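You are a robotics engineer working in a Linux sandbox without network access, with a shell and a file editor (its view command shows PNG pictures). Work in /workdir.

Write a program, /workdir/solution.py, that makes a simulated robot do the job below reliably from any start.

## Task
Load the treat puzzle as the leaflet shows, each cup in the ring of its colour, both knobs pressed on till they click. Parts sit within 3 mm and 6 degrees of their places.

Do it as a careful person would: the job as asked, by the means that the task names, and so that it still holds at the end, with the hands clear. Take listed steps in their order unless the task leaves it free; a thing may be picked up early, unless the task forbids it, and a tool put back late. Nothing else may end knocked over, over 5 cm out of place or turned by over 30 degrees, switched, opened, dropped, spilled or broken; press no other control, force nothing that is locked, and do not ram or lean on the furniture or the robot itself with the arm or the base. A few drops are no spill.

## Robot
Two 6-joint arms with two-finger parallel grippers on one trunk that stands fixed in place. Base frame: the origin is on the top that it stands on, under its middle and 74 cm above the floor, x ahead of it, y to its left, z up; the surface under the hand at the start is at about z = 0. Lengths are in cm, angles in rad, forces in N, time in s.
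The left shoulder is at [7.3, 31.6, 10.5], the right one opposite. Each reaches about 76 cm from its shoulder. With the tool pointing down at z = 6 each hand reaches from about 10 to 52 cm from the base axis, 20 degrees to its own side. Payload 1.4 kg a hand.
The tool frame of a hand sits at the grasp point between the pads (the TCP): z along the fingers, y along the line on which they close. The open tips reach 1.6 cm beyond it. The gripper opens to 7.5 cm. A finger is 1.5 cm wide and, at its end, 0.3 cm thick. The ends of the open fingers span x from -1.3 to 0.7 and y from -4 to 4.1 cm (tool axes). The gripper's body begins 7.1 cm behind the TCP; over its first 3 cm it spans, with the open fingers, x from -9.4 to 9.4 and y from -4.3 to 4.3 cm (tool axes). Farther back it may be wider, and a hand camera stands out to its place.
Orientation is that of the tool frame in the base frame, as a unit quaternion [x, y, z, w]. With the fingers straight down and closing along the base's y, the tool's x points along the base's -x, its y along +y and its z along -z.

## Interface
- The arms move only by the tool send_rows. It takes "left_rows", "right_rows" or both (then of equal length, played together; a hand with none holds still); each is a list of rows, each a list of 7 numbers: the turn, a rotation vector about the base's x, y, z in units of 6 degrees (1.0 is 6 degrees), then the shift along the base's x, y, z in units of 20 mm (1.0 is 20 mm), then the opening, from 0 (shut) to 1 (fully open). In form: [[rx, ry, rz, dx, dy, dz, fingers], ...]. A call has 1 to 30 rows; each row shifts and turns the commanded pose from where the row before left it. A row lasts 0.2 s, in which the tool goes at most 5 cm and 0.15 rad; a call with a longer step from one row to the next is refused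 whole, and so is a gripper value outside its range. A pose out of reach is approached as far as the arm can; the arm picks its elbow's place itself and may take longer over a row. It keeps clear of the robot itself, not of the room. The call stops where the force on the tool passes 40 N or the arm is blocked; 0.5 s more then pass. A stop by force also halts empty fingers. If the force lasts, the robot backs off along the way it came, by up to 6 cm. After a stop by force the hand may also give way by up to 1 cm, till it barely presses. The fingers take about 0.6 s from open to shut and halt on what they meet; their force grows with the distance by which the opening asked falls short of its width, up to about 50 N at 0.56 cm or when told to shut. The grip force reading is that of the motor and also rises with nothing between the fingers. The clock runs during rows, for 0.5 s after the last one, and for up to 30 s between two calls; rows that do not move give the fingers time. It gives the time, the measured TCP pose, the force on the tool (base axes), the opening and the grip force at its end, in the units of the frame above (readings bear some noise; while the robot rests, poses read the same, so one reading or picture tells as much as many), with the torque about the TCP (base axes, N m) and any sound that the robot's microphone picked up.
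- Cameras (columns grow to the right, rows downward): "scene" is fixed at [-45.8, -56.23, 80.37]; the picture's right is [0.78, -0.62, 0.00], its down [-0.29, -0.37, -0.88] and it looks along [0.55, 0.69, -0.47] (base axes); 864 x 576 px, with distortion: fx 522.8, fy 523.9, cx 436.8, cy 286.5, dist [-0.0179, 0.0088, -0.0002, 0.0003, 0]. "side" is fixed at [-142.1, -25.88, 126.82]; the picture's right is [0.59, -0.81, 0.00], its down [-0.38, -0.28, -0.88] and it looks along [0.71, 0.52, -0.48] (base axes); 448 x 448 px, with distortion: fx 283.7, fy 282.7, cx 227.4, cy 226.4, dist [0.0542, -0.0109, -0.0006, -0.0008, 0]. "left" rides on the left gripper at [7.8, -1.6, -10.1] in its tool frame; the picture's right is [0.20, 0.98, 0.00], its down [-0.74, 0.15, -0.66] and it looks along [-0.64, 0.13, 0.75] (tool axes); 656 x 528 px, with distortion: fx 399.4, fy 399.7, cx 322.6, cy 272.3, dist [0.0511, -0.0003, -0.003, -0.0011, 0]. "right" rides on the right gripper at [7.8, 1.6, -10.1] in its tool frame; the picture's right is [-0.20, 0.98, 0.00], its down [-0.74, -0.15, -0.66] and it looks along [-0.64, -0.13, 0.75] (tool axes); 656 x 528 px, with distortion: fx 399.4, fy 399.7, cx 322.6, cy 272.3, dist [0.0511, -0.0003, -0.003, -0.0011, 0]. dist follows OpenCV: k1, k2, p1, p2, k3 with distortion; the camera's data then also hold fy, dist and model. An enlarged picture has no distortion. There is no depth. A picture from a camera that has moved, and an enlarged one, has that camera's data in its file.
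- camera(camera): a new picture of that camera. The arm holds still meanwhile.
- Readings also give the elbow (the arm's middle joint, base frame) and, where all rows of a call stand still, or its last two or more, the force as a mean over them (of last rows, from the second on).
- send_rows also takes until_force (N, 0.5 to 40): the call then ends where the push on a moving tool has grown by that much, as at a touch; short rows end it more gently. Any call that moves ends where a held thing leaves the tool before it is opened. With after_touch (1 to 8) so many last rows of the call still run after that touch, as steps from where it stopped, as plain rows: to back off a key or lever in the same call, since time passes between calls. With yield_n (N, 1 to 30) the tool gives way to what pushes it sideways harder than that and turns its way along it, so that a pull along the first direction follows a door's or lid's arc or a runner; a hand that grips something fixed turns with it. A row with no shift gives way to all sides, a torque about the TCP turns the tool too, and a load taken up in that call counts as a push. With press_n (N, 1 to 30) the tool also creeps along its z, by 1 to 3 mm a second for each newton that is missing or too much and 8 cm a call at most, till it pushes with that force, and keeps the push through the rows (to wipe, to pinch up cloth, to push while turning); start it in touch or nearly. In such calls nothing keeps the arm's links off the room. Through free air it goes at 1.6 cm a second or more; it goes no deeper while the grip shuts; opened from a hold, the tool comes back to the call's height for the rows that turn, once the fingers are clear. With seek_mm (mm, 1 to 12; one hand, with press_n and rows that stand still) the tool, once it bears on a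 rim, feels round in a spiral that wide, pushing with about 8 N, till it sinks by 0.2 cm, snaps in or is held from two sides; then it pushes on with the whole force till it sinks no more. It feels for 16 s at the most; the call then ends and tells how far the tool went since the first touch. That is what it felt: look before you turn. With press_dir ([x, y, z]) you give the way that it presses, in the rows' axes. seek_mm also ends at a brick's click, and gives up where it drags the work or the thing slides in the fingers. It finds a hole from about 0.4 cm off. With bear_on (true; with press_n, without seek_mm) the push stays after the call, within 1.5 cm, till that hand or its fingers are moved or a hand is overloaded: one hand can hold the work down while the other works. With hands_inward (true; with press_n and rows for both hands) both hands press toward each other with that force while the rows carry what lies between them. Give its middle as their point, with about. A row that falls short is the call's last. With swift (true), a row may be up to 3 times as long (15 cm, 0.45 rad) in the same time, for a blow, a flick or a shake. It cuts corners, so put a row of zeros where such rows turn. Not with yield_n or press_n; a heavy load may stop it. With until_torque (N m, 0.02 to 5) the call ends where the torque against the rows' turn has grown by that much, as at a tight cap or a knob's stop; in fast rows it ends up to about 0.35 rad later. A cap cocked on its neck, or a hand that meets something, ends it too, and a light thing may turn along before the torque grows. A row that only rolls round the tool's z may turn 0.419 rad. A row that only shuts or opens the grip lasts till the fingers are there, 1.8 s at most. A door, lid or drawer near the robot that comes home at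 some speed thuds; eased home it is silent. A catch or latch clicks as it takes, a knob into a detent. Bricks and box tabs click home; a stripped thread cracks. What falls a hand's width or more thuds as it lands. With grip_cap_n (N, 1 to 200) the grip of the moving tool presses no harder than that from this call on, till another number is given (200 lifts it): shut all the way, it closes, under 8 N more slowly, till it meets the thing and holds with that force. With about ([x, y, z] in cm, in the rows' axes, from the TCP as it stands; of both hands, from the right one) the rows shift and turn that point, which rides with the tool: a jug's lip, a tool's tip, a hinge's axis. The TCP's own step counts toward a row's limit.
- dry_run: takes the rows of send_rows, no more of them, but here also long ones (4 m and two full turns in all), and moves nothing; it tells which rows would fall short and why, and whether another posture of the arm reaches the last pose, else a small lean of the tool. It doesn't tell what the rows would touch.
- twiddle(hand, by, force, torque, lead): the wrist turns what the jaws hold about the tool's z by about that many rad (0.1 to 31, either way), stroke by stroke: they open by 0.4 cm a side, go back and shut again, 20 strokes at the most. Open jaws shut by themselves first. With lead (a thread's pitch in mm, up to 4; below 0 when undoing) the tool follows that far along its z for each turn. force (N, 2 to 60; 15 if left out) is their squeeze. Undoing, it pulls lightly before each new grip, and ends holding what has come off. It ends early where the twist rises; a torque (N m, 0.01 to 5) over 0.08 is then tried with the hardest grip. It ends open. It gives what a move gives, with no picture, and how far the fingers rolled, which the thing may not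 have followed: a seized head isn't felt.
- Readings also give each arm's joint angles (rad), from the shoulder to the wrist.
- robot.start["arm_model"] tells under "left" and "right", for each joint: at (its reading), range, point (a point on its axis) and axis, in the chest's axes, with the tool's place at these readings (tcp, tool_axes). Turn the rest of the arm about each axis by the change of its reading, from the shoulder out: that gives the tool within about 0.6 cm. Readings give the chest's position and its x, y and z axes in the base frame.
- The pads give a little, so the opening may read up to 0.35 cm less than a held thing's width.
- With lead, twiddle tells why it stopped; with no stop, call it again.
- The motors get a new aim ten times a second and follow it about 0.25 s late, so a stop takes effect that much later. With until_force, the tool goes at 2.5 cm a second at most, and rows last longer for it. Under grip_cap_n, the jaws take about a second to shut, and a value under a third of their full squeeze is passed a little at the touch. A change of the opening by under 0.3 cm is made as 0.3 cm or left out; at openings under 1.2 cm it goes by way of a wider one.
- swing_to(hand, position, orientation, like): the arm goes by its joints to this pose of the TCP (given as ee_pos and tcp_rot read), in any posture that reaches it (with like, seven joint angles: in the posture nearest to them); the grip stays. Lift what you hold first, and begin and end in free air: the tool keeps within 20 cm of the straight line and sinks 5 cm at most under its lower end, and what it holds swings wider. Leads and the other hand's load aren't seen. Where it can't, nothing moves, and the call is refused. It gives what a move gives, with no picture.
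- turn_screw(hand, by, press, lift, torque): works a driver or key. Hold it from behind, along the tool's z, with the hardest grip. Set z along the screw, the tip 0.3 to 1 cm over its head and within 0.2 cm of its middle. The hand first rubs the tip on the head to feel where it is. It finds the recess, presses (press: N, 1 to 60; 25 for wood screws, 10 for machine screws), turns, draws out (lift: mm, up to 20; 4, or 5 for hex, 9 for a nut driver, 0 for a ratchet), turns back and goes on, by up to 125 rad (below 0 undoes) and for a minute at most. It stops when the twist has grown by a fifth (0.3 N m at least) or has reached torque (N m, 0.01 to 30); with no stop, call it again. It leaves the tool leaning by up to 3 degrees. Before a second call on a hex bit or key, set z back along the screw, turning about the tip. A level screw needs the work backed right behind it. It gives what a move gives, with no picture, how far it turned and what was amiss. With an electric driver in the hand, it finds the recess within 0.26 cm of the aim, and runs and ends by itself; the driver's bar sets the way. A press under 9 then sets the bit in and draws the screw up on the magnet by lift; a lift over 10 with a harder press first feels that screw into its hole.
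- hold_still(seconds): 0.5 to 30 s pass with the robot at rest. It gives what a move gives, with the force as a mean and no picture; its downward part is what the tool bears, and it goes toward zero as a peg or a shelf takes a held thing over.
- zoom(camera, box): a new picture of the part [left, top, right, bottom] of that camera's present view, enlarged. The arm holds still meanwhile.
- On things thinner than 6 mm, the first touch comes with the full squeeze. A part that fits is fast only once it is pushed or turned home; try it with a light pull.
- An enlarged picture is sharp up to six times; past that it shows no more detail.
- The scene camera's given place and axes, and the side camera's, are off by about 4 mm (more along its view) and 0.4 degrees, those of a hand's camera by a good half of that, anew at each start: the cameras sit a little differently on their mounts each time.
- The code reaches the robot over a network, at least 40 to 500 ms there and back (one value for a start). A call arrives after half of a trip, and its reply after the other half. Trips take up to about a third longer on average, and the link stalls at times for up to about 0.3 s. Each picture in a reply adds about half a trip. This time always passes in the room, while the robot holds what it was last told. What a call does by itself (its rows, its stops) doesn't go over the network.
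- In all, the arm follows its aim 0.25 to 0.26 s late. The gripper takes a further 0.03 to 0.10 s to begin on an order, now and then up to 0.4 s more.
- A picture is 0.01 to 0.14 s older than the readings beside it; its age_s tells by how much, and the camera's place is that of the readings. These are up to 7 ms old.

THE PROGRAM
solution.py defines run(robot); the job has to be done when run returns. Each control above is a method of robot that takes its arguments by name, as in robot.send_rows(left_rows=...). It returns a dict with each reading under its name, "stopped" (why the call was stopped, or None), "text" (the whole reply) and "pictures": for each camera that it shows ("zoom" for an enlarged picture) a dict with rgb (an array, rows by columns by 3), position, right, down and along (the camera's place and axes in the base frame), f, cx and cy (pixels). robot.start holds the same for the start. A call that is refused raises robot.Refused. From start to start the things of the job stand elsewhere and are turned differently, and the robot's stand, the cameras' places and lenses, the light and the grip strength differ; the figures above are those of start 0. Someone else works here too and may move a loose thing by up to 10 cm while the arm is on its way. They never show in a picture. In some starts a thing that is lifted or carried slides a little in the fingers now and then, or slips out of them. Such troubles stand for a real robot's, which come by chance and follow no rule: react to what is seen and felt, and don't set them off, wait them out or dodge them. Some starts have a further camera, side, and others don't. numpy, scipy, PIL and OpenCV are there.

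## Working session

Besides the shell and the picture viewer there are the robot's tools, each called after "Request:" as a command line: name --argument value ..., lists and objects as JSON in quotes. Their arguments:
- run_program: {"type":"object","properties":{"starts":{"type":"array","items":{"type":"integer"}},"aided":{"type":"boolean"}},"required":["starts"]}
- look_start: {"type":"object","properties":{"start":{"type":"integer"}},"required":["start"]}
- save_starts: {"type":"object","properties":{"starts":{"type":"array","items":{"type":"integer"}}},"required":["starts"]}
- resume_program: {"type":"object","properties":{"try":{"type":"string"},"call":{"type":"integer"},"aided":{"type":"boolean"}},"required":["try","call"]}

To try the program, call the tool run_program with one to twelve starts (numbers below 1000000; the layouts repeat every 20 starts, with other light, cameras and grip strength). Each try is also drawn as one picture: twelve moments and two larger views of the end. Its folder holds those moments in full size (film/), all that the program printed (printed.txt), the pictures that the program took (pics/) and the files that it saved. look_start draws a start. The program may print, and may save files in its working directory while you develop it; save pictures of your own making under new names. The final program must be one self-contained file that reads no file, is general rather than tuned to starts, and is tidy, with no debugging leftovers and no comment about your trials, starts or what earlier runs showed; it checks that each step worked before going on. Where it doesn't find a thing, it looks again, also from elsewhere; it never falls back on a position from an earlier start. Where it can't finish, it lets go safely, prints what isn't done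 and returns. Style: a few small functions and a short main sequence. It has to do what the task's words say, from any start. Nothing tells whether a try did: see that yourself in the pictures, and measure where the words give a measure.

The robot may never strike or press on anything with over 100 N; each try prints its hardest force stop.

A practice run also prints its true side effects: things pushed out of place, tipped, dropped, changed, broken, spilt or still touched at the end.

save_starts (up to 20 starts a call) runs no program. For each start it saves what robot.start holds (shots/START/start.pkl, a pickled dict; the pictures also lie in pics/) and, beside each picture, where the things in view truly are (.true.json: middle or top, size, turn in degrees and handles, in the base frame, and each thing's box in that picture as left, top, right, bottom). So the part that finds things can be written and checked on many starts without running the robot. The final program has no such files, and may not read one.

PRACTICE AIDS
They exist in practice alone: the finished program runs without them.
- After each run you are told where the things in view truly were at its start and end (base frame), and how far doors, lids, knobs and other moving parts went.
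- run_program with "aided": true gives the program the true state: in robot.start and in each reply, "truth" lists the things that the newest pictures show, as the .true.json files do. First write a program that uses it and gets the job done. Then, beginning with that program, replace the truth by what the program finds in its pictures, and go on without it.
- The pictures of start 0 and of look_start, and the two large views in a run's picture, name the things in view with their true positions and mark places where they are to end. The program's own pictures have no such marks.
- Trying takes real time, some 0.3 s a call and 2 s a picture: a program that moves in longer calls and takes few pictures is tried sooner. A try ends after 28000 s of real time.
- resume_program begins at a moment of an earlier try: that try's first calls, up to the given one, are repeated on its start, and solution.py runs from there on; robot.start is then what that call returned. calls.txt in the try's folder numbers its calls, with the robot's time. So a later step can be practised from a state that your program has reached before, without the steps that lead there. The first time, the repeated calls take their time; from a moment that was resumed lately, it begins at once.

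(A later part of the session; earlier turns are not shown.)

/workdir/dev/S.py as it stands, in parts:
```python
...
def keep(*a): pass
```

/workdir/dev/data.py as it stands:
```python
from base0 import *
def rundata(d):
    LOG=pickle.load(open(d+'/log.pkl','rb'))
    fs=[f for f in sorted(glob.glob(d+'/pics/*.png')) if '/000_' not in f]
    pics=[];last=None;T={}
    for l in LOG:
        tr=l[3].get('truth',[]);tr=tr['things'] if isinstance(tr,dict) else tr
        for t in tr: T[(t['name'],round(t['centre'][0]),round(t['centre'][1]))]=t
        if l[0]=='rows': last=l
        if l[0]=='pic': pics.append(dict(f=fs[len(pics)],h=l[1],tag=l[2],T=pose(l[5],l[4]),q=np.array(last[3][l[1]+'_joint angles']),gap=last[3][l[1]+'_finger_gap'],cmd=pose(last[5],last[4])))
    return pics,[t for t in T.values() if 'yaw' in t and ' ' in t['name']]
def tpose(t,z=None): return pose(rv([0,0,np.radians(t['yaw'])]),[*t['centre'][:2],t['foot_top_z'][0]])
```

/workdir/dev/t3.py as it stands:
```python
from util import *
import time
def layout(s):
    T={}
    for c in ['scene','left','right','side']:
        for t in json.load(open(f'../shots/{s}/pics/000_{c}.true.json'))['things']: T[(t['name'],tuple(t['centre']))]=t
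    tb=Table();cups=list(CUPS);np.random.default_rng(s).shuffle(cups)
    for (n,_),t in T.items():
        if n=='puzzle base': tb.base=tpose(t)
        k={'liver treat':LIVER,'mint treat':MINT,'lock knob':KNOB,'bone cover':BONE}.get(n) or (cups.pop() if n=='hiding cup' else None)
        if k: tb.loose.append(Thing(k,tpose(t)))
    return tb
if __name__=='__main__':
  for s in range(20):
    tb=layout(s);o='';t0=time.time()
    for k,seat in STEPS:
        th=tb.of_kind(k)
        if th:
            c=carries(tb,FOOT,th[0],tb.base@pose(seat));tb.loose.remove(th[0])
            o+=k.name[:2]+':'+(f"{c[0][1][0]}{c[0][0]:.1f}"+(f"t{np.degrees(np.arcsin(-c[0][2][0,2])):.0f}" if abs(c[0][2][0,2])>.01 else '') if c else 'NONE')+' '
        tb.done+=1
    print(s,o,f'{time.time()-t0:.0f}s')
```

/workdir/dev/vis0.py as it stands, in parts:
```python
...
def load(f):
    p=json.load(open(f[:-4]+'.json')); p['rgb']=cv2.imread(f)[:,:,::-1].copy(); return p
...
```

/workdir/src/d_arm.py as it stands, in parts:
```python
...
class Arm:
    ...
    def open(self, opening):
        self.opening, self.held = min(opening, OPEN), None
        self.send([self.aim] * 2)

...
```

```bash
cd /workdir && cat src/h_steps.py dev/hooks.py dev/build.sh dev/mock.py
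```

```text
# ---------------------------------------------------------------- taking a part

def choose_carry(bench, thing, goal, hands=tuple(FOOT)):
    """The best way to take a thing to a goal that the arm can really go, as (arm, grip, take, put)."""
    for cost, hand, grip, takes, puts in carries(bench.table, hands, thing, goal)[:8]:
        arm = bench.use(hand)
        take = next((tool for extra, tool in takes[:10]
                     if extra < takes[0][0] + 4 and arm.can_pass(lifted(tool), tool)), None)
        if take is not None:
            for extra, put in puts[:6]:
                if extra < puts[0][0] + 4 and arm.can_pass(lifted(take), lifted(put), put):
                    say("PLAN", thing.kind.name, hand, round(cost, 1), "tilt", round(np.arcsin(-grip[0, 2]) / DEG), take[:3, 3], round(heading(-take[:, 0]) / DEG), put[:3, 3], round(heading(-put[:, 0]) / DEG))  #DEV
                    return arm, grip, take, put


def spun_like(frame, like, kind):
    """The same pose of a part, turned about its own axis to face as the other does."""
    spin = heading(frame[:3, :3].T @ like[:3, 0])
    return frame @ pose(rotation=turn((np.round(spin / np.pi) * np.pi if kind is BONE else spin) * UP))


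def take(table, arm, thing, grip, tool):
    kind, expected = thing.kind, tool @ inv(grip)
    planned = awkwardness(arm.hand, tool, kind, table.pillars(but=thing))
    arm.opening = kind.opening
    arm.travel(tool)
    table.loose.remove(thing)
    table.note(arm, arm.look())
    thing = next((other for other in table.of_kind(kind) if apart(other.middle, thing.middle) < 2.5), None)
    if thing is None:
        table.lost(expected[:3, 3])
        raise Setback(f"the {kind.name} is no longer there")
    part = spun_like(thing.pose, expected, kind)
    if awkwardness(arm.hand, part @ grip, kind, table.pillars(but=thing)) > planned + 3:
        raise Setback(f"the {kind.name} needs another grip")
    for height in (kind.height - kind.tips + 0.9, 0.3):
        arm.settle(shifted(part @ grip, height * UP), within=0.15)
        match = arm.look().match(outline_of(kind), part, slack(0.5, 1, 0.4, 0.4), 20)
        say("   pick", 10 * (match.pose - part)[:3, 3], match.hits, round(match.share, 2))  #DEV
        if match.share < 0.55:
            raise Setback(f"the {kind.name} has moved")
        part = thing.pose = match.pose
    arm.settle(part @ grip, within=0.1, tries=2)
    arm.shut(kind.squeeze)
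    say("   shut", 10 * (arm.tool - part @ grip)[:3, 3], arm.gap)  #DEV
    if abs(arm.gap - kind.width) > 0.6:
        raise Setback(f"the fingers missed the {kind.name}")
    held = inv(arm.tool) @ part
    held = pose(held[:3, 3] * (1, 0, 1), turn(swing(held[:3, 1], np.eye(3)[1])) @ held[:3, :3])
    arm.held = Thing(kind, held)
    table.loose.remove(thing)
    table.vacated.append(thing)
    arm.move(shifted(arm.tool, UP), pace=0.2)


# ---------------------------------------------------------------- fitting a part

def see_held(arm, view):
    """The held part as the picture shows it; it may have slid in the fingers."""
    kind, guess = arm.held.kind, view.tool @ arm.held.pose
    match = view.match(outline_of(kind), guess, slack(0.4, 0.5, 0.2, 0.2), 12)
    slid = view.match(outline_of(kind), guess, np.array([DEG, 12 * DEG, DEG, 0.7, 0.1, 0.7]), 32)
    if slid.hits > 1.15 * match.hits + 3 and slid.share > 0.6:
        match, arm.held.pose = slid, inv(view.tool) @ slid.pose
    say("   held", 10 * (inv(guess) @ match.pose)[:3, 3], turn_vector((inv(guess) @ match.pose)[:3, :3]) / DEG, match.hits, round(match.share, 2), "SLID" * (match is slid))  #DEV
    if arm.gap < kind.width - 1.2 or match.share < 0.3:
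        raise Setback(f"the {kind.name} has slipped")
    return Thing(kind, match.pose)


def sight(table, arm, base):
    """The base and the held part in one new picture."""
    view = arm.look()
    part = see_held(arm, view)
    match = table.match_base(view.without([part]), base, slack(0.5, 0.7, 0.4, 0.4), 20)
    say("   sight", match.hits, round(match.share, 2))  #DEV
    truth_check(part, match.pose)  #DEV
    if match.hits < 30 or match.share < 0.45:
        raise Setback("the base has moved")
    return match.pose, part


def tool_for(arm, part, goal):
    """The tool's pose that brings the held part to the goal."""
    return spun_like(goal, part.pose, part.kind) @ inv(part.pose) @ arm.tool


def line_up(table, arm, base, part, seat):
    """Brings the held part right over its seat, just clear of the rim or post."""
    over = pose(seat + (part.kind.entry + 0.3) * UP)
    arm.settle(tool_for(arm, part, base @ shifted(over, 0.3 * UP)), within=0.15)
    for attempt in range(8):
        base, part = sight(table, arm, base)
        miss = (inv(base @ over) @ part.pose)[:3, 3]
        say("   miss", 10 * miss)  #DEV
        if norm(miss * (1, 1, 0.3)) < 0.075 + 0.01 * attempt:
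            return base, part
        arm.settle(tool_for(arm, part, base @ over), within=0.06)
    raise Setback(f"the {part.kind.name} does not line up")


def seated(part, goal, within=0.27):
    miss = inv(spun_like(goal, part.pose, part.kind)) @ part.pose
    say("   seated?", 10 * miss[:3, 3], turn_vector(miss[:3, :3]) / DEG)  #DEV
    return norm(miss[:2, 3]) < within and miss[2, 3] < within and norm(turn_vector(miss[:3, :3])) < 8 * DEG


def press(arm):
    arm.clicked = False
    for force in (10, 20, 30):
        before = arm.tool
        arm.send([arm.aim] * 8, press_n=force)
        say("   press", force, 10 * (arm.tool - before)[:3, 3], turn_between(before, arm.tool) / DEG, arm.force, arm.clicked)  #DEV
        if arm.clicked:
            break
    arm.regain_aim()


def fit(table, arm, seat, tool):
    kind = arm.held.kind
    arm.travel(tool)
    view = arm.look()
    part = see_held(arm, view)
    view = view.without([part])
    held = inv(view.tool) @ part.pose
    base = table.note(arm, view)
    if base is None:
        raise Setback("the base has moved")
    part.pose = arm.tool @ held
    for _ in range(3):
        base, part = line_up(table, arm, base, part, seat)
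        arm.lower(tool_for(arm, part, base @ pose(seat)))
        if kind is KNOB:
            press(arm)
        base, part = sight(table, arm, base)
        if seated(part, base @ pose(seat)):
            break
        arm.settle(shifted(arm.tool, (seat[2] + kind.entry + 0.3 - (inv(base) @ part.pose)[2, 3]) * UP), within=0.2)
    arm.open(kind.width + 0.9)
    arm.settle(shifted(arm.tool, (kind.height - kind.tips + 0.5) * UP), tries=1)
    view = arm.look()
    base = table.match_base(view.without([part]), base, slack(0.5, 0.7, 0.4, 0.4), 20).pose
    match = view.match(outline_of(kind), spun_like(base @ pose(seat), part.pose, kind), slack(1, 1, 0.3, 0.3), 20)
    say("RESULT", kind.name, seated(Thing(kind, match.pose), base @ pose(seat)), match.hits, round(match.share, 2))  #DEV
    truth_check(Thing(kind, match.pose), base)  #DEV


def run(robot):
    robot = _Spy(robot)  #DEV
    bench = Bench(robot)
    table = bench.table
    find_base(bench)
    for kind, seat in STEPS:
        for _ in range(4):
            try:
                search(bench, kind.name, lambda: table.of_kind(kind), table.base[:3, 3])
                goal = table.base @ pose(seat)
                thing = min(table.of_kind(kind), key=lambda thing: apart(thing.middle, goal[:3, 3]))
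                plan = choose_carry(bench, thing, goal)
                if plan:
                    arm, grip, here, there = plan
                    take(table, arm, thing, grip, here)
                    fit(table, arm, seat, there)
                break
            except Setback as setback:
                say("SETBACK", setback)  #DEV
                arm.regain_aim()
                arm.open(kind.opening)
        table.done += 1
    for hand in FOOT:
        bench.rest(hand)

# ================= dev hooks
import pickle as _pk, time as _time
np.set_printoptions(precision=1,suppress=True,linewidth=200)
_L=[];_TR={};_T=[0];_N=[0]
def say(*a):
    with open('log.txt','a') as f: print(f'#{_N[0]} {_T[0]:.0f}s',*a,file=f)
class _Spy:
    def __init__(s,r): s._r=r; s.start=r.start; s.Refused=r.Refused; s._tr(r.start)
    def _tr(s,r):
        t=r.get('truth')
        if t: _TR['now']=[x for x in (t['things'] if isinstance(t,dict) else t) if 'yaw' in x]
    def __getattr__(s,n):
        f=getattr(s._r,n)
        def g(**k):
            _N[0]+=1
            try: r=f(**k)
            except s._r.Refused as e: say('REFUSED',n,e); raise
            _T[0]=r.get('t',_T[0]); s._tr(r)
            if n not in('camera','zoom','dry_run'):
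                x=[l for l in r['text'].split('\n') if not l.startswith(('t:','left_','right_','chest','left joints','right joints'))]
                if x or r['stopped']: say('NOTE',n,r['stopped'],x)
            if n=='dry_run' and 'fall short' in r['text']: say('DRY',r['text'][:130])
            return r
        return g
_K=[]
def keep(arm):
    _K.append(dict(n=_N[0],hand=arm.hand,tool=arm.tool,mount=arm.mount,gap=arm.gap,truth=_TR.get('now'),held=arm.held and (arm.held.kind.name,arm.held.pose.copy())));_pk.dump(_K,open('keep.pkl','wb'))
def truth_check(part,base):
    T=_TR.get('now') or []
    b=[t for t in T if t['name']=='puzzle base'];key='hiding' if 'cup' in part.kind.name else part.kind.name
    c=[t for t in T if key in t['name']]
    if b and c:
        B=pose([*b[0]['centre'][:2],0],turn(UP*b[0]['yaw']*DEG));m=apply(inv(base),part.middle)
        t=min(c,key=lambda t:norm(apply(inv(B),t['centre'])-m));say('      truth: est-true mm',10*(m-apply(inv(B),t['centre'])),'tilt',t['tilt'],'base',b[0]['centre'][:2],b[0]['yaw'])
#!/bin/bash
# usage: build.sh [extra files...]  -> solution.py ; without extras: final build
cd /workdir
if [ $# = 0 ]; then cat src/[a-y]_*.py | grep -v '#DEV$' > solution.py; else cat src/[a-y]_*.py "$@" > solution.py; fi
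python3 -m py_compile solution.py
"""Kinematic stand-in for the robot, to exercise the program's logic offline."""
from util import *
from t3 import layout
import sys,time
RGB=dict(teal=(50,160,155),red=(170,35,35),yellow=(185,160,30),blue=(45,85,160),purple=(120,55,155),liver=(120,75,58),mint=(95,145,60),orange=(215,120,35))
class Refused(Exception): pass
class Mock:
    Refused=Refused
    def __init__(s,n,trouble=None):
        s.rng=r=np.random.default_rng(n);tb=layout(n%20);s.base,s.things=tb.base,tb.loose;s.trouble=trouble;s.calls=s.pics=0;s.bumps=[]
        bone=tb.of_kind(BONE)[0];s.trays=[shifted(bone.pose,(-7.8,0,-.8)),pose((30,s.base[1,3]+28,0))]
        for k in KINDS:
            while len(tb.of_kind(k))<sum(a is k for a,_ in STEPS):
                p=apply(s.trays[k not in CUPS],(*r.uniform(-9,3,2),.8))
                if clearance(p[None],tb.pillars())>3: s.things.append(Thing(k,pose(p)))
        s.a={h:dict(aim=pose(FOOT[h]+(33.6,0,12.5),hand_turn(0)),gap=7.5,held=None,err=np.r_[r.normal(size=3)*.035],off=np.r_[r.normal(size=2)*.5,-.5]) for h in FOOT}
        for h,a in s.a.items(): a['q']=joints_at(h,a['aim']);a['T']=a['aim']
        s.st=pickle.load(open('/workdir/shots/0/start.pkl','rb'))
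        s.mount={h:inv(pose(s.st[h+'_ee_pos'],Rotation.from_quat(s.st[h+'_tcp_rot']).as_matrix()))@campose(s.st['pictures'][h]) for h in FOOT}
        s.start=s.reply();s.start['pictures']={h:s.camera(h)['pictures'][h] for h in FOOT}
    def true(s,h):
        a=s.a[h];T=a['T'];A=turn(UP*heading(T[:3,3]-FOOT[h]));return pose(T[:3,3]+A@a['off'],turn(A@a['err'])@T[:3,:3])
    def reply(s,stopped=None,text=''):
        r=dict(stopped=stopped,text=text,t=s.calls,pictures={})
        for h,a in s.a.items(): r|={h+'_ee_pos':a['T'][:3,3].round(2),h+'_tcp_rot':Rotation.from_matrix(a['T'][:3,:3]).as_quat().round(3),h+'_finger_gap':a['gap'],h+'_joint angles':[0]*7,h+'_wrist_force':[0,0,a.get('f',0)],h+'_grasp_force':0}
        return r
    def aims(s,k):
        h='left' if 'left_rows' in k else 'right';T=s.a[h]['aim'];assert 0<len(k[h+'_rows'])<=30
        for r in k[h+'_rows']:
            r=np.array(r);assert np.isfinite(r).all();T=pose(T[:3,3]+2*r[3:6],turn(r[:3]*6*DEG)@T[:3,:3]);yield h,T,r
    def ok(s,h,T):
        j=joints_at(h,T);return j[2]>.01 and j[2]<2.81 and (abs(j[3:]-WRIST_MIDDLES)<WRIST_LIMITS+.04).all() and norm(apply(T,gripper_points(7.5))[:,:2],axis=1).min()>4
    def dry_run(s,**k):
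        s.calls+=1;return dict(text='every row is in reach' if all(s.ok(h,T) for h,T,_ in s.aims(k)) else 'would fall short')
    def swing_to(s,hand,position,orientation,like):
        s.calls+=1;s.a[hand]['aim']=pose(position,Rotation.from_quat(orientation).as_matrix());s.a[hand]['f']=0;return s.reply()
    def hold_still(s,seconds): return s.reply()
    def floor(s,t,force=0):
        p=apply(inv(s.base),t.middle)
        if (abs(p[:2])<PLATE_HALF).all():
            for k,seat in STEPS:
                d=apart(p,np.array(seat))
                if k.profile==t.kind.profile and d<1.2: return seat[2]+(k.entry if d>.25 else .35*(k is KNOB and not getattr(t,'home',0)))
            return PLATE_TOP
        return .8*any((abs(apply(inv(T),t.middle)[:2])<12.5).all() for T in s.trays)
    def rest(s,t):
        m=t.middle;z=t.pose[:3,2];goal=UP*np.sign(z[2]) if abs(z[2])>.68 else z*(1,1,0)/norm(z[:2])
        t.pose=pose(m,turn(swing(z,goal))@t.pose[:3,:3])@pose(-t.kind.height/2*UP);t.pose=shifted(t.pose,(s.floor(t)-t.points()[:,2].min())*UP)
    def send_rows(s,**k):
        s.calls+=1;text=''
        for h,T,r in list(s.aims(k)):
            if norm(r[:3])*6*DEG>.15 or norm(r[3:6])>2.5 or not 0<=r[6]<=1: raise Refused(f'row too long {r}')
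        for h,T,r in list(s.aims(k)):
            a=s.a[h];a['aim']=T;a['f']=0
            if s.ok(h,T):
                q=joints_at(h,pose(T[:3,3].round(1),T[:3,:3]));w=FRICTION*1.3;a['q']=np.clip(a['q'],q-w,q+w);a['T']=tool_at(h,a['q'])
            else: text='out of reach';s.bumps.append(('reach',s.calls,T[:3,3].round()))
            o=r[6]*7.5
            if a['held']:
                t,G=a['held'];t.pose=s.true(h)@G;d=s.floor(t)-t.points()[:,2].min()
                if t.kind is KNOB and s.floor(t)<4.7 and s.floor(t)>4.3 and max(5*d,k.get('press_n',0))>15: t.home=1;text='click';d=s.floor(t)-t.points()[:,2].min();a['T']=shifted(a['T'],d*UP);a['f']=max(0,5*d)
                elif d>0: a['T']=shifted(a['T'],d*UP);a['f']=5*d
                t.pose=s.true(h)@G
                if o>t.kind.width: a['held']=None;a['gap']=o;s.rest(t)
            else:
                for t in s.things:
                    G=inv(s.true(h))@t.pose;m=apply(inv(s.true(h)),t.middle)
                    if o<t.kind.width<a['gap'] and abs(m[0])<(6 if t.kind is BONE else 1.2) and abs(m[1])<(a['gap']-t.kind.width)/2+.2 and apply(s.true(h),TIP*UP)[2]<t.points()[:,2].max()-.2:
                        G=pose(m*(1,0,1),turn(swing(G[:3,2],G[:3,2]*(1,0,1)/norm(G[[0,2],2])))@G[:3,:3])@pose(-t.kind.height/2*UP);a['held']=(t,G);o=t.kind.width-.1;break
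                a['gap']=o
            tb=Table();tb.base=s.base;tb.loose=[t for t in s.things if not(a['held'] and t is a['held'][0])];P=tb.pillars();P=P[P[:,2]!=RING_OUTER]
            if clearance(apply(s.true(h),gripper_points(round(a['gap'],1))),P)<-.25: s.bumps.append(('bump',s.calls,T[:3,3].round()))
            if s.trouble and (x:=s.trouble(s,h)): return s.reply(x,x)
        return s.reply(None,text)
    def camera(s,camera):
        s.calls+=1;s.pics+=1;h=camera;T=s.true(h);C=T@s.mount[h];K=np.array([[400,0,323],[0,400,272],[0,0,1.]]);im=np.full((528*2,656*2,3),175,np.uint8);eye=C[:3,3]
        def poly(P,c,hull=True):
            x=apply(inv(C),P)
            if x[:,2].min()<.5: return
            x=x@K.T;x=np.int32((x[:,:2]/x[:,2:]*2+.5)*16)
            cv2.fillPoly(im,[cv2.convexHull(x) if hull else x],[int(v) for v in c],8,4)
        def slab(F,hx,hy,z,c):
            for i in np.linspace(-1,1,5)[:-1]:
                for j in np.linspace(-1,1,5)[:-1]: poly(apply(F,[((i+a)*hx,(j+b)*hy,k) for a in(0,.5) for b in(0,.5) for k in(0.1,z)]),c)
        for F in s.trays: slab(F,12.5,12.5,.8,(165,135,85))
        slab(s.base,*PLATE_HALF,1.57,RGB['teal']);L=[]
        for c,(x,y) in RINGS.items():
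            sp=spokes(32)
            for i in range(32): L.append((apply(s.base,[(x,y,z)+r*sp[j] for j in(i-1,i) for r in(2.5,2.9) for z in(1.6,2.3)]),RGB[c],True))
        def draw_all(L):
            for P,c,hl in sorted(L,key=lambda l:-norm(l[0].mean(0)-eye)): poly(P,c,hl)
        low=[t for t in s.things if t.kind in(LIVER,MINT) and t.middle[2]<3];draw_all(L+[(t.points(),RGB[t.kind.colour],True) for t in low])
        b=[t for t in s.things if t.kind is BONE][0];on=apart(b.middle,s.base[:3,3])<.5 and b.pose[2,3]<3
        def bone():
            top=np.array([(x,y,0) for x,y in BONE_QUARTER]);top=np.vstack([top,top[::-1]*(-1,1,1)]);top=np.vstack([top,-top])
            for z in np.linspace(0,2.6,6): poly(apply(b.pose,top+z*UP),(200,200,195) if z>2.5 else(135,120,105),False)
            for x in(-8.8,8.8): poly(apply(b.pose,(x,0,2.6)+BONE_HOLE*spokes(20)),(50,45,40))
        if on: bone()
        for x in(-8.8,8.8): poly(apply(s.base,np.vstack([(x,0,z)+.47*spokes(12) for z in(4.2 if on else 1.6,5.5)])),(35,120,118))
        if not on: bone()
        draw_all([(t.points(),np.array(RGB[t.kind.colour])*(.85 if t.kind in CUPS else 1),True) for t in s.things if t not in low and t is not b])
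        for c in finger_corners(s.a[h]['gap']):
            c=c if c[0,2]<-4 else c[::-1];poly(apply(T,np.vstack([c,c[-1]+(-4,0,-4),c[0]+(0,0,-2)])),(45,45,47),False)
        im=cv2.GaussianBlur(cv2.resize(im,(656,528),interpolation=cv2.INTER_AREA),(0,0),.7);C=s.a[h]['T']@s.mount[h];s.last=im
        return dict(text='',pictures={h:dict(rgb=im,f=400,cx=323,cy=272,position=C[:3,3],right=C[:3,0],down=C[:3,1],along=C[:3,2])})
    def result(s):
        return [k.name for k,seat in STEPS if not any(t.kind is k and norm(t.middle-apply(s.base,seat+k.height/2*UP))<.3 and (t.pose[2,2]>.99 or k in(LIVER,MINT) and abs(t.pose[2,2])>.99) for t in s.things)]
S._Spy=lambda r:r;S.truth_check=lambda *a:None
def trial(n,trouble=None):
    m=Mock(n,trouble);t=time.time();f=open(f'/tmp/mock{n}.log','w');S.say=lambda *a:print(f'#{m.calls}',*a,file=f,flush=True)
    S.run(m);b={x[1]:x for x in m.bumps};print(n,'missing',m.result(),'calls',m.calls,'pics',m.pics,'bumps',list(b.values())[:4],f'{time.time()-t:.0f}s',flush=True);return m
if __name__=='__main__':
    np.set_printoptions(precision=1)
    for n in sys.argv[1:]: trial(int(n))
```

```bash
cd /workdir && ls runs/013_start8 runs/013_start9 && grep -v 'stops so far' runs/013_start8/log.txt | grep -v -e '   lower' -e '   seen' | cut -c1-170 | head -230
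```

```text
runs/013_start8:
calls.txt
film
film.png
keep.pkl
log.txt
pics
printed.txt
solution.py

runs/013_start9:
calls.txt
film
film.png
keep.pkl
log.txt
pics
printed.txt
solution.py
#5 8s LOOK left [24. 12.] [21.2 14.8]
#6 8s    base [(315, 0.79)]
#9 17s LOOK right [30.8  8.4] [24.3 -1.7]
#10 17s    base [(326, 0.91), (326, 0.91)]
#13 26s LOOK left [37. 12.] [33.5 14. ]
#14 26s    base [(171, 0.62), (171, 0.62)]
#17 34s LOOK right [37. -1.] [28.2 -9.2]
#18 34s    base [(280, 0.93), (279, 0.93)]
#21 41s LOOK left [24. 25.] [21.6 21.8]
#22 41s    base [(95, 0.73), (100, 0.77)]
#24 41s PLAN liver treat left 0.1 tilt -8 [33.8 34.4  2.9] 15 [26.7  7.4  3.8] -41
#29 52s    pick [ 0.6 -1.3 -0.5] 70 0.97
#32 55s    pick [-0.1 -0.2  1. ] 69 0.96
#33 58s    shut [-0.2 -0.   1.4] 2.37
#36 63s    held [ 2.   0.4 -1.9] [-0. -0.  0.] 36 0.95 
#36 63s    base [(266, 0.75), (267, 0.75)]
#38 70s NOTE send_rows stopped in row 1 (left hand): the held thing left the tool; the commanded pose is now the measured one ['stopped in row 1 (left hand): the held thi
#38 70s SETBACK stopped in row 1 (left hand): the held thing left the tool; the commanded pose is now the measured one
#42 72s PLAN liver treat left 0.1 tilt -8 [39.4 29.1  2.9] 0 [25.7  7.8  3.8] -40
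#44 76s    base [(20, 0.13), (4, 1.0)]
#46 81s    pick [ 0.8 -0.1 -1.1] 66 0.92
#48 84s    pick [ 0.2 -1.3  0.2] 70 0.97
#51 89s    shut [ 0.1  0.9 -1.1] 2.39
#54 94s    held [ 2.6  0.5 -1.7] [-0. -0. -0.] 32 0.91 
#54 94s    base [(266, 0.72), (266, 0.72)]
#57 101s    held [0.1 0.  0.5] [-0. -0.  0.] 16 0.44 
#57 101s    sight 238 0.64
#57 101s       truth: est-true mm [-0.3  0.7 -1.6] tilt 1 base [30.0, 6.8] 1.0
#57 101s    miss [-1.3  1.4  7.4]
#63 108s    held [-2.3 -0.6 -1.2] [ 0.  0. -0.] 11 0.27 
#63 108s SETBACK the liver treat has slipped
#67 111s PLAN liver treat left 0.1 tilt -8 [25.7  7.9  4.2] -45 [25.8  7.8  3.8] -40
#69 113s    base [(280, 0.71), (279, 0.71)]
#72 118s    pick [0.4 0.6 0. ] 51 0.71
#75 122s    pick [ 0.2 -0.7 -0.3] 46 0.64
#77 126s    shut [-0.1  0.7 -0.6] 2.39
#80 129s    held [ 1.5  0.5 -1.8] [-0. -0.  0.] 32 0.89 
#80 129s    base [(271, 0.72), (271, 0.72)]
#83 136s    held [-0.8  0.1  0.1] [-0. -0.  0.] 20 0.54 
#83 136s    sight 239 0.64
#83 136s       truth: est-true mm [-1.2  1.  -1.6] tilt 0 base [30.0, 6.8] 1.0
#83 136s    miss [-2.1  1.7  7.4]
#89 144s    held [-2.2 -0.3 -1.1] [ 0. -0.  0.] 14 0.35 
#89 144s    sight 221 0.62
#89 144s       truth: est-true mm [-2.8  2.1  6.2] tilt 0 base [30.0, 6.8] 1.0
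#89 144s    miss [-1.8  0.8  0.2]
#95 150s    held [-2.  -0.5 -3.6] [-0.  -0.1  0. ] 19 0.44 
#95 150s    sight 213 0.6
#95 150s       truth: est-true mm [-2.1  1.8  3.3] tilt 0 base [30.0, 6.8] 1.0
#95 150s    miss [-1.3  0.6 -2.7]
#101 157s    held [  1.2   0.1 -10.9] [-0.  -1.5 -0. ] 29 0.6 SLID
#101 157s    sight 215 0.6
#101 157s       truth: est-true mm [ 0.4  0.2 -3.7] tilt 0 base [30.0, 6.8] 1.0
#101 157s    miss [ 1.4 -1.1 -9.7]
#106 164s    held [-2.3 -0.5 -5.5] [ 0. -0. -0.] 39 0.65 
#106 164s    sight 229 0.63
#106 164s       truth: est-true mm [-2.2  2.  -0.7] tilt 0 base [30.0, 6.8] 1.0
#106 164s    miss [-0.2  0.7 -5.7]
#109 167s    held [ -1.4  -0.3 -13.9] [-0.  -3.4  0.1] 43 0.63 SLID
#109 167s    sight 232 0.64
#109 167s       truth: est-true mm [-1.4  1.4 -2.8] tilt 0 base [30.0, 6.8] 1.0
#109 167s    miss [ 0.9 -0.2 -7.8]
#115 174s    held [ 2.1  1.4 -4. ] [-0. -0. -0.] 47 0.66 
#115 174s    sight 236 0.65
#115 174s       truth: est-true mm [-1.2  1.3 -1.1] tilt 0 base [30.0, 6.8] 1.0
#115 174s    miss [ 0.7 -0.  -6.1]
#117 176s    held [  3.5   1.6 -10.9] [ 0.1 -4.3 -0. ] 52 0.72 SLID
#117 176s    sight 255 0.7
#117 176s       truth: est-true mm [-0.7  0.9 -2.5] tilt 0 base [30.0, 6.8] 1.0
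#117 176s    miss [ 1.6 -0.7 -7.5]
#119 180s SETBACK the liver treat does not line up
#123 182s PLAN liver treat left 0.1 tilt 0 [25.8  7.8  4.2] -45 [25.9  7.7  3.8] -10
#125 184s    base [(312, 0.81), (313, 0.81)]
#131 193s    pick [-1.1 -0.6  1.3] 59 0.82
#133 196s    pick [-1.1  0.3  0.7] 46 0.64
#134 199s    shut [0.5 0.7 0.3] 2.39
#137 202s    held [ 2.   0.3 -2. ] [-0. -0. -0.] 26 0.76 
#137 202s    base [(322, 0.86), (323, 0.86)]
#140 209s    held [ 1.8  0.1 -1.8] [-0.  0. -0.] 23 0.66 
#140 209s    sight 218 0.69
#140 209s       truth: est-true mm [ 0.5  0.3 -3.6] tilt 1 base [30.0, 6.8] 1.0
#140 209s    miss [ 1.5 -0.9  3.4]
#145 215s    held [ 1.6 -0.1 -1.4] [-0.  0.  0.] 22 0.63 
#145 215s    sight 206 0.68
#145 215s       truth: est-true mm [ 0.7  0.8 -2.9] tilt 1 base [30.0, 6.8] 1.0
#145 215s    miss [ 0.6 -0.4  1.1]
#149 219s    held [ 1.7 -0.  -1.5] [0.  0.1 0. ] 22 0.63 
#149 219s    sight 196 0.66
#149 219s       truth: est-true mm [ 0.9  0.7 -3.8] tilt 1 base [30.0, 6.8] 1.0
#149 219s    seated? [-0.3  0.4 -0.3] [-0.   0.4  0. ]
#152 223s    seated? [-0.4  1.  -1.4] [-0.   0.3  0. ]
#152 223s RESULT liver treat True 63 0.88
#152 223s       truth: est-true mm [ 0.9  0.2 -3.9] tilt 0 base [30.0, 6.8] 1.0
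#154 223s PLAN liver treat left 7.0 tilt -16 [23.8 10.3  4. ] -90 [30.1  8.1  3.9] -25
#156 228s    base [(225, 0.67), (225, 0.67)]
#156 228s SETBACK the liver treat needs another grip
#160 231s PLAN liver treat left 8.9 tilt -24 [23.9 10.8  3.7] -90 [29.9  8.5  3.9] -25
#162 233s    base [(228, 0.67), (228, 0.67)]
#165 240s    pick [ 0.1 -0.7  0.9] 56 0.78
#167 243s    pick [-1.  -0.9 -0.3] 49 0.68
#169 246s    shut [-0.6 -0.5 -0.5] 2.46
#172 251s    held [ 1.6  0.3 -1.2] [-0.  -0.1  0. ] 44 1.0 
#172 251s    base [(208, 0.69), (208, 0.69)]
#174 257s    held [ 1.2  0.3 -0.9] [-0.  -0.1 -0. ] 43 0.98 
#174 257s    sight 186 0.58
#174 257s       truth: est-true mm [ 1.4 -0.4 -3. ] tilt 0 base [30.0, 6.8] 1.0
#174 257s    miss [1.4 1.6 4. ]
#177 260s    held [ 1.4  0.3 -1. ] [ 0.  -0.1 -0. ] 43 1.0 
#177 260s    sight 180 0.56
#177 260s       truth: est-true mm [ 1.6 -1.  -3.4] tilt 0 base [30.0, 6.8] 1.0
#177 260s    miss [ 0.6  0.1 -0.4]
#181 264s    held [ 3.8  0.8 -2.2] [-0.1  0.2 -0. ] 32 0.76 
#181 264s    sight 168 0.53
#181 264s       truth: est-true mm [ 3.9 -0.8 -4.6] tilt 0 base [30.0, 6.8] 1.0
#181 264s    seated? [ 3.3 -0.1 -1.1] [ 0.   0.2 -0. ]
#185 269s    held [ 1.3  0.2 -1. ] [-0.  -0.1  0. ] 44 1.0 
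#185 269s    sight 200 0.58
#185 269s       truth: est-true mm [ 2.  -0.8 -3.5] tilt 0 base [30.0, 6.8] 1.0
#185 269s    miss [-4.   1.4 13.5]
#191 277s    held [ 1.4  0.3 -1. ] [-0.  -0.1 -0. ] 43 1.0 
#191 277s    sight 176 0.55
#191 277s       truth: est-true mm [ 1.4 -0.8 -3. ] tilt 0 base [30.0, 6.8] 1.0
#191 277s    miss [ 0.4  0.3 -1. ]
#195 281s    held [ 2.2  0.3 -1.4] [-0.1  0.1 -0. ] 34 0.79 
#195 281s    sight 169 0.53
#195 281s       truth: est-true mm [ 2.4 -1.  -3.2] tilt 0 base [30.0, 6.8] 1.0
#195 281s    seated? [ 1.7 -0.1  0.3] [ 0.2 -0.   0. ]
#198 285s    seated? [ 2.8 -0.7 -1.7] [-0.3  0.9  0. ]
#198 285s RESULT liver treat False 54 0.75
#198 285s       truth: est-true mm [ 2.2 -0.1 -4.2] tilt 0 base [30.0, 6.8] 1.0
#200 290s LOOK left [11. 12.] [14.2 14.4]
#201 290s    base [(68, 0.82), (65, 0.82)]
#204 300s LOOK right [50. -1.] [ 33.3 -12. ]
#205 300s    base [(109, 0.73), (111, 0.75)]
#207 304s LOOK right [ 24. -14.] [ 21.  -16.7]
#208 304s    base [(120, 0.92), (119, 0.92)]
#210 307s LOOK right [ 50. -14.] [ 31.2 -20.8]
#211 307s    base [(58, 0.88), (57, 0.85)]
#214 316s LOOK left [ 11. -14.] [16.6 -3.4]
#215 316s    base [(35, 0.16), (11, 1.0)]
#217 323s LOOK left [24. 38.] [24.2 34. ]
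#219 323s DRY left hand would fall short: row 5 (row 5: the arm would meet the robot's body; short by 3.2 cm and 0.0 rad; no clear posture reach
#221 323s PLAN liver treat left 0.5 tilt -8 [20.4 35.3  2.9] 45 [34.2  7.4  3.8] 1
#226 334s    pick [-0.  -0.8 -0.9] 65 0.9
#228 336s    pick [ 0.5 -1.  -0.2] 66 0.92
#230 340s    shut [-1.  -1.4 -1.6] 2.44
#233 346s    held [ 1.7  0.3 -1.8] [-0. -0.  0.] 25 0.74 
#233 346s    base [(182, 0.76), (182, 0.76)]
#237 354s    held [ 1.1  0.1 -1.1] [-0.  0.  0.] 24 0.71 
#237 354s    sight 151 0.58
#237 354s       truth: est-true mm [ 1.  -0.  -3.4] tilt 2 base [30.0, 6.8] 1.0
#237 354s    miss [-0.1  0.3  1.6]
#243 360s    held [-0.1  0.4 -0.2] [-0.  0.  0.] 24 0.71 
#243 360s    sight 144 0.56
#243 360s       truth: est-true mm [ 0.   0.2 -2.6] tilt 1 base [30.0, 6.8] 1.0
#243 360s    seated? [-1.   0.4  1.9] [ 0.2  0.2 -0. ]
#246 364s    seated? [ 0.2 -0.4 -0.6] [ 0.1  0.3 -0. ]
#246 364s RESULT liver treat True 53 0.74
#246 364s       truth: est-true mm [ 0.2  0.3 -3.1] tilt 0 base [30.0, 6.8] 1.0
#248 364s PLAN mint treat left 0.2 tilt 0 [33.3 26.4  2.9] -15 [26.3  0.4  3.8] 50
#250 368s    base [(97, 0.69), (92, 0.66)]
#252 374s    pick [ 0.3 -2.9 -0.3] 68 0.94
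#254 376s    pick [-0.1 -0.4  0.2] 66 0.92
#257 382s    shut [-0.3  0.3  0.1] 2.37
#260 386s    held [ 0.4  0.4 -0.8] [-0.  -0.1  0. ] 34 0.97 
#260 386s    base [(346, 0.9), (346, 0.9)]
#263 394s    held [ 0.6  0.3 -1. ] [-0. -0.  0.] 33 0.97 
#263 394s    sight 239 0.86
#263 394s       truth: est-true mm [-0.2  1.8 -4.5] tilt 1 base [30.0, 6.8] 1.0
#263 394s    miss [-0.3 -0.3  3.5]
#266 397s    held [ 0.5  0.2 -0.8] [-0. -0.  0.] 34 1.0 
#266 397s    sight 235 0.85
#266 397s       truth: est-true mm [ 0.6  1.4 -3.9] tilt 1 base [30.0, 6.8] 1.0
#266 397s    miss [-0.6  0.2  0.1]
#270 401s    held [-1.3 -0.2  1.3] [-0. -0.  0.] 32 0.91 
#270 401s    sight 220 0.87
#270 401s       truth: est-true mm [-1.3  0.1 -2. ] tilt 1 base [30.0, 6.8] 1.0
#270 401s    seated? [-1.1 -0.4  1.5] [ 0.3 -0.5  0. ]
#273 405s    seated? [ 0.3 -0.6 -1.6] [ 0.1  0.2 -0. ]
#273 405s RESULT mint treat True 64 0.89
#273 405s       truth: est-true mm [-0.1  1.  -4.1] tilt 0 base [30.0, 6.8] 1.0
#274 405s DRY left hand would fall short: row 5 (row 5: the arm would meet the robot's body; short by 4.7 cm and 0.0 rad; no clear posture reach
#276 405s PLAN mint treat left 0.8 tilt -8 [20.6 30.5  2.8] 15 [35.3  1.9  3.8] -40
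#278 410s    base [(27, 1.0), (27, 1.0)]
#280 416s NOTE send_rows None ["left hand out of reach, approached as far as the arm can: row 1 (row 1: the arm would meet the robot's body; short by 0.3 cm and 0.017 rad
#284 422s    pick [-0.4  0.3  0.9] 69 0.96
#285 423s NOTE send_rows None ["left hand out of reach, approached as far as the arm can: row 1 (row 1: the arm would meet the robot's body; short by 0.4 cm and 0.0 rad)"
#286 424s NOTE send_rows None ["left hand out of reach, approached as far as the arm can: row 1 (row 1: the arm would meet the robot's body; short by 0.4 cm and 0.0 rad)"
#287 425s NOTE send_rows None ["left hand out of reach, approached as far as the arm can: row 1 (row 1: the arm would meet the robot's body; short by 0.4 cm and 0.0 rad)"
#288 426s NOTE send_rows None ["left hand out of reach, approached as far as the arm can: row 1 (row 1: the arm would meet the robot's body; short by 0.3 cm and 0.0 rad)"
#289 427s NOTE send_rows None ["left hand out of reach, approached as far as the arm can: row 1 (row 1: the arm would meet the robot's body; short by 0.3 cm and 0.0 rad)"
#290 427s    pick [-0.1 -0.   0.1] 70 0.97
#291 428s NOTE send_rows None ["left hand out of reach, approached as far as the arm can: row 1 (row 1: the arm would meet the robot's body; short by 0.4 cm and 0.0 rad)"
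#292 429s NOTE send_rows None ["left hand out of reach, approached as far as the arm can: row 1 (row 1: the arm would meet the robot's body; short by 0.4 cm and 0.0 rad)"
#293 432s    shut [ 1.8 -5.6 26.5] 0.0
#293 432s SETBACK the fingers missed the mint treat
#296 434s DRY left hand would fall short: row 3 (row 3: the arm would meet the robot's body; short by 5.4 cm and 0.0 rad; no clear posture reach
#297 434s DRY left hand would fall short: row 3 (row 3: the arm would meet the robot's body; short by 1.7 cm and 0.0 rad; no clear posture reach
#298 434s DRY left hand would fall short: row 3 (row 3: the arm would meet the robot's body; short by 4.9 cm and 0.0 rad; no clear posture reach
#300 434s PLAN mint treat left 0.8 tilt -8 [20.  30.8  2.6] 30 [35.3  1.9  3.8] -40
#304 443s    pick [ 0.1 -1.2  0.1] 70 0.97
#306 445s    pick [-0.5 -1.5  0.5] 69 0.96
#308 449s    shut [-0.8  0.4 -1.7] 2.39
#311 454s    held [ 2.6  0.4 -2.1] [-0. -0.  0.] 34 1.0 
#311 454s    base [(100, 0.64), (100, 0.64)]
#314 462s    held [ 2.2  0.3 -1.7] [-0. -0.  0.] 34 1.0 
#314 462s    sight 99 0.68
#314 462s       truth: est-true mm [ 0.4 -0.5 -3.8] tilt 0 base [30.0, 6.8] 1.0
#314 462s    miss [ 0.3 -0.3  1.2]
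#319 467s    held [-1.1 -0.1  1.6] [-0.  0.  0.] 24 0.69 
#319 467s    sight 99 0.67
#319 467s       truth: est-true mm [-2.1  1.3 -0.3] tilt 0 base [30.0, 6.8] 1.0
#319 467s    seated? [-2.6 -0.6  4.2] [-0.2 -0.3 -0. ]
#322 470s    held [ 2.2  0.3 -1.7] [-0. -0.  0.] 34 1.0 
#322 470s    sight 93 0.66
#322 470s       truth: est-true mm [ 0.7 -1.1 -3.2] tilt 0 base [30.0, 6.8] 1.0
#322 470s    miss [ 2.5 -2.9 -0.2]
#325 473s    held [ 2.   0.1 -1.5] [-0.  0.  0.] 32 0.94 
#325 473s    sight 100 0.68
#325 473s       truth: est-true mm [ 0.7 -1.2 -3.9] tilt 1 base [30.0, 6.8] 1.0
#325 473s    miss [-0.5  0.1 -0.9]
#328 476s    held [-0.8 -0.9  2.2] [-0. -0.  0.] 25 0.76 
#328 476s    sight 97 0.67
#328 476s       truth: est-true mm [-2.6  0.3  0.3] tilt 1 base [30.0, 6.8] 1.0
#328 476s    seated? [-3.  -0.9  4.8] [-0.2  0.5  0. ]
#331 479s    held [ 2.   0.1 -1.5] [-0.  0.  0.] 32 0.94 
#331 479s    sight 95 0.67
#331 479s       truth: est-true mm [ 0.5 -1.3 -2.9] tilt 1 base [30.0, 6.8] 1.0
#331 479s    miss [ 2.3 -0.1 -2.9]
#337 486s    held [ 2.1  0.3 -1.7] [-0.  0.  0.] 34 1.0 
```

```bash
cd /workdir && cat dev/util.py dev/S.py dev/mont.py; python3 -c "
import pickle
K=pickle.load(open('runs/013_start8/keep.pkl','rb'))
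print(len(K))
for k in K[:30]: print(k['n'],k['hand'],None if k['truth'] is None else [t['name'] for t in k['truth']][:4])
print(K[10]['truth'])
"; ls runs/013_start8/pics | head -8; cat runs/013_start8/printed.txt | tail -12
```

```text
import S,cv2,json,glob,pickle,numpy as np
from S import *
from scipy.optimize import least_squares
from mont import mont
from vis0 import load,draw
from data import rundata,tpose
np.set_printoptions(precision=2,suppress=True,linewidth=170)
def campose(p): return pose(p['position'],Rotation.from_matrix(np.array([p['right'],p['down'],p['along']]).T).as_matrix())
def bgr(v): return np.ascontiguousarray((v.rgb[...,::-1]*255).clip(0,255).astype(np.uint8))
def overlay(v,items,im=None,sc=1):
    if im is None:
        im=bgr(v);cs,_=cv2.findContours(np.uint8(v.clear),cv2.RETR_LIST,1);cv2.drawContours(im,cs,-1,(255,128,0))
        im=cv2.resize(im,None,fx=sc,fy=sc,interpolation=cv2.INTER_CUBIC)
    for o,T in items:
        P,px,n,off,found,inv_=v.observe(o,T,3);ok=found&inv_&(abs(off)<1.5)
        draw(im,px[~ok],(0,0,255),sc);draw(im,px[ok],(255,255,255) if o is not S.bone_outline else (0,160,0),sc)
    return im
def crop(im,c,w):
    return cv2.getRectSubPix(im,(2*w,2*w),(float(round(c[0]))+.5,float(round(c[1]))+.5))
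def rectify(v,T,z,x0,x1,y0,y1,sc,grid=True):
    X,Y=np.meshgrid(np.arange(x0,x1,1/sc),np.arange(y0,y1,1/sc))
    im=v.sample(bgr(v),v.project(apply(T,np.dstack([X,Y,0*X+z]))))
    if grid:
      for x in range(int(np.ceil(x0)),int(x1)+1):
        cv2.putText(im,str(x),(int((x-x0)*sc),12),0,.4,(0,0,255))
        for y in range(int(np.ceil(y0)),int(y1)+1): cv2.drawMarker(im,(round((x-x0)*sc),round((y-y0)*sc)),(0,0,255),0,5)
    return im
import glob as _g
exec(''.join(open(f).read() for f in sorted(_g.glob('/workdir/src/[a-y]_*.py'))))
QUIET=[True]
def say(*a):
    if not QUIET[0]: print(*a)
def keep(*a): pass
import cv2,numpy as np,sys
def mont(ims,cols,labels=None):
    h=max(i.shape[0] for i in ims); w=max(i.shape[1] for i in ims)
    rows=(len(ims)+cols-1)//cols
    M=np.zeros((rows*h,cols*w,3),np.uint8)
    for k,i in enumerate(ims):
        i=np.ascontiguousarray(i)
        if i.ndim==2: i=cv2.cvtColor(i,cv2.COLOR_GRAY2BGR)
        if labels is not None:
            i=i.copy(); cv2.putText(i,str(labels[k]),(4,18),0,0.6,(0,0,0),3);cv2.putText(i,str(labels[k]),(4,18),0,0.6,(0,255,255),1)
        M[k//cols*h:k//cols*h+i.shape[0],k%cols*w:k%cols*w+i.shape[1]]=i
    return M
if __name__=='__main__':
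    out,cols,scale=sys.argv[1],int(sys.argv[2]),float(sys.argv[3])
    fs=sys.argv[4:]
    ims=[cv2.resize(cv2.imread(f),None,fx=scale,fy=scale,interpolation=cv2.INTER_AREA) for f in fs]
    cv2.imwrite(out,mont(ims,cols,['/'.join(f.split('/')[-3::2]) for f in fs]))
300
6 left ['puzzle base', 'mint treat', 'liver treat', 'mint treat']
10 right ['puzzle base', 'mint treat', 'liver treat', 'mint treat']
14 left ['puzzle base', 'mint treat', 'liver treat', 'mint treat']
18 right ['puzzle base', 'mint treat', 'liver treat', 'mint treat']
22 left ['puzzle base', 'mint treat', 'liver treat', 'mint treat']
26 left ['puzzle base', 'mint treat', 'liver treat', 'mint treat']
29 left ['puzzle base', 'mint treat', 'liver treat', 'mint treat']
32 left ['puzzle base', 'mint treat', 'liver treat', 'mint treat']
36 left ['puzzle base', 'mint treat', 'liver treat', 'mint treat']
44 left ['puzzle base', 'mint treat', 'liver treat', 'mint treat']
46 left ['puzzle base', 'mint treat', 'liver treat', 'mint treat']
48 left ['puzzle base', 'mint treat', 'liver treat', 'mint treat']
54 left ['puzzle base', 'mint treat', 'liver treat', 'mint treat']
57 left ['puzzle base', 'mint treat', 'liver treat', 'mint treat']
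63 left ['puzzle base', 'mint treat', 'liver treat', 'mint treat']
69 left ['puzzle base', 'mint treat', 'liver treat', 'mint treat']
72 left ['puzzle base', 'mint treat', 'liver treat', 'mint treat']
75 left ['puzzle base', 'mint treat', 'liver treat', 'mint treat']
80 left ['puzzle base', 'mint treat', 'liver treat', 'mint treat']
83 left ['puzzle base', 'mint treat', 'liver treat', 'mint treat']
89 left ['puzzle base', 'mint treat', 'liver treat', 'mint treat']
95 left ['puzzle base', 'mint treat', 'liver treat', 'mint treat']
101 left ['puzzle base', 'mint treat', 'liver treat', 'mint treat']
106 left ['puzzle base', 'mint treat', 'liver treat', 'mint treat']
109 left ['puzzle base', 'mint treat', 'liver treat', 'mint treat']
115 left ['puzzle base', 'mint treat', 'liver treat', 'mint treat']
117 left ['puzzle base', 'mint treat', 'liver treat', 'mint treat']
125 left ['puzzle base', 'mint treat', 'liver treat', 'mint treat']
131 left ['puzzle base', 'mint treat', 'liver treat', 'mint treat']
133 left ['puzzle base', 'mint treat', 'liver treat', 'mint treat']
[{'name': 'puzzle base', 'centre': [30.0, 6.8, 2.9], 'size': [24.4, 20.0, 5.7], 'yaw': 1.0, 'tilt': 0, 'foot_top_z': [0.0, 5.7]}, {'name': 'mint treat', 'centre': [38.8, 40.6, 1.6], 'size': [2.6, 2.6, 1.5], 'yaw': 0.0, 'tilt': 0, 'foot_top_z': [0.8, 2.3]}, {'name': 'liver treat', 'centre': [39.5, 28.9, 1.6], 'size': [2.6, 2.6, 1.5], 'yaw': 37.0, 'tilt': 0, 'foot_top_z': [0.8, 2.3]}, {'name': 'mint treat', 'centre': [34.1, 25.0, 1.6], 'size': [2.6, 2.6, 1.5], 'yaw': 175.0, 'tilt': 0, 'foot_top_z': [0.8, 2.3]}, {'name': 'liver treat', 'centre': [20.2, 36.1, 1.6], 'size': [2.6, 2.6, 1.5], 'yaw': 15.0, 'tilt': 0, 'foot_top_z': [0.8, 2.3]}, {'name': 'mint treat', 'centre': [28.1, 36.5, 1.6], 'size': [2.6, 2.6, 1.5],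 'yaw': 92.0, 'tilt': 0, 'foot_top_z': [0.8, 2.3]}, {'name': 'liver treat', 'centre': [25.7, 6.7, 2.6], 'size': [2.6, 2.6, 1.5], 'yaw': -104.0, 'tilt': 0, 'foot_top_z': [1.8, 3.3]}, {'name': 'mint treat', 'centre': [20.2, 31.1, 1.6], 'size': [2.6, 2.6, 1.5], 'yaw': 1.0, 'tilt': 0, 'foot_top_z': [0.8, 2.3]}, {'name': 'hiding cup', 'centre': [29.5, -18.3, 2.7], 'size': [4.7, 4.7, 3.8], 'yaw': -82.0, 'tilt': 0, 'foot_top_z': [0.8, 4.6]}, {'name': 'hiding cup', 'centre': [31.1, -28.2, 2.7], 'size': [4.7, 4.7, 3.8], 'yaw': -82.0, 'tilt': 0, 'foot_top_z': [0.8, 4.6]}, {'name': 'hiding cup', 'centre': [20.7, -15.9, 2.7], 'size': [4.7, 4.7, 3.8], 'yaw': -128.0, 'tilt': 0, 'foot_top_z': [0.8, 4.6]}, {'name': 'hiding cup', 'centre': [22.6, -31.9, 2.7], 'size': [4.7, 4.7, 3.8], 'yaw': 51.0, 'tilt': 0, 'foot_top_z': [0.8, 4.6]}, {'name': 'bone cover', 'centre': [38.4, -22.1, 2.1], 'size': [21.8, 6.8, 2.6], 'yaw': -82.0, 'tilt': 0, 'foot_top_z': [0.8, 3.4]}, {'name': 'lock knob', 'centre': [29.4, 25.6, 2.1], 'size': [2.8, 2.8, 2.5], 'yaw': -65.0, 'tilt': 0, 'foot_top_z': [0.8, 3.3]}, {'name': 'treat parts board', 'centre': [29.4, 33.4, 0.6], 'size': [25.0, 25.0, 1.2], 'yaw': -90.0, 'tilt': 0, 'foot_top_z': [0.0, 1.2]}, {'name': 'cup parts board', 'centre': [30.7, -23.2, 0.6], 'size': [25.0, 25.0, 1.2], 'yaw': -82.0, 'tilt': 0, 'foot_top_z': [0.0, 1.2]}]
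000_left.json
000_left.png
000_right.json
000_right.png
000_scene.json
000_scene.png
000_side.json
000_side.png
Traceback (most recent call last):
  File "solution.py", line 1031, in run
    search(bench, kind.name, lambda: table.of_kind(kind), table.base[:3, 3])
    ~~~~~~^^^^^^^^^^^^^^^^^^^^^^^^^^^^^^^^^^^^^^^^^^^^^^^^^^^^^^^^^^^^^^^^^^
  File "solution.py", line 861, in search
    raise Stuck(f"no {name} found")
<run_path>.Stuck: no purple cup found
```

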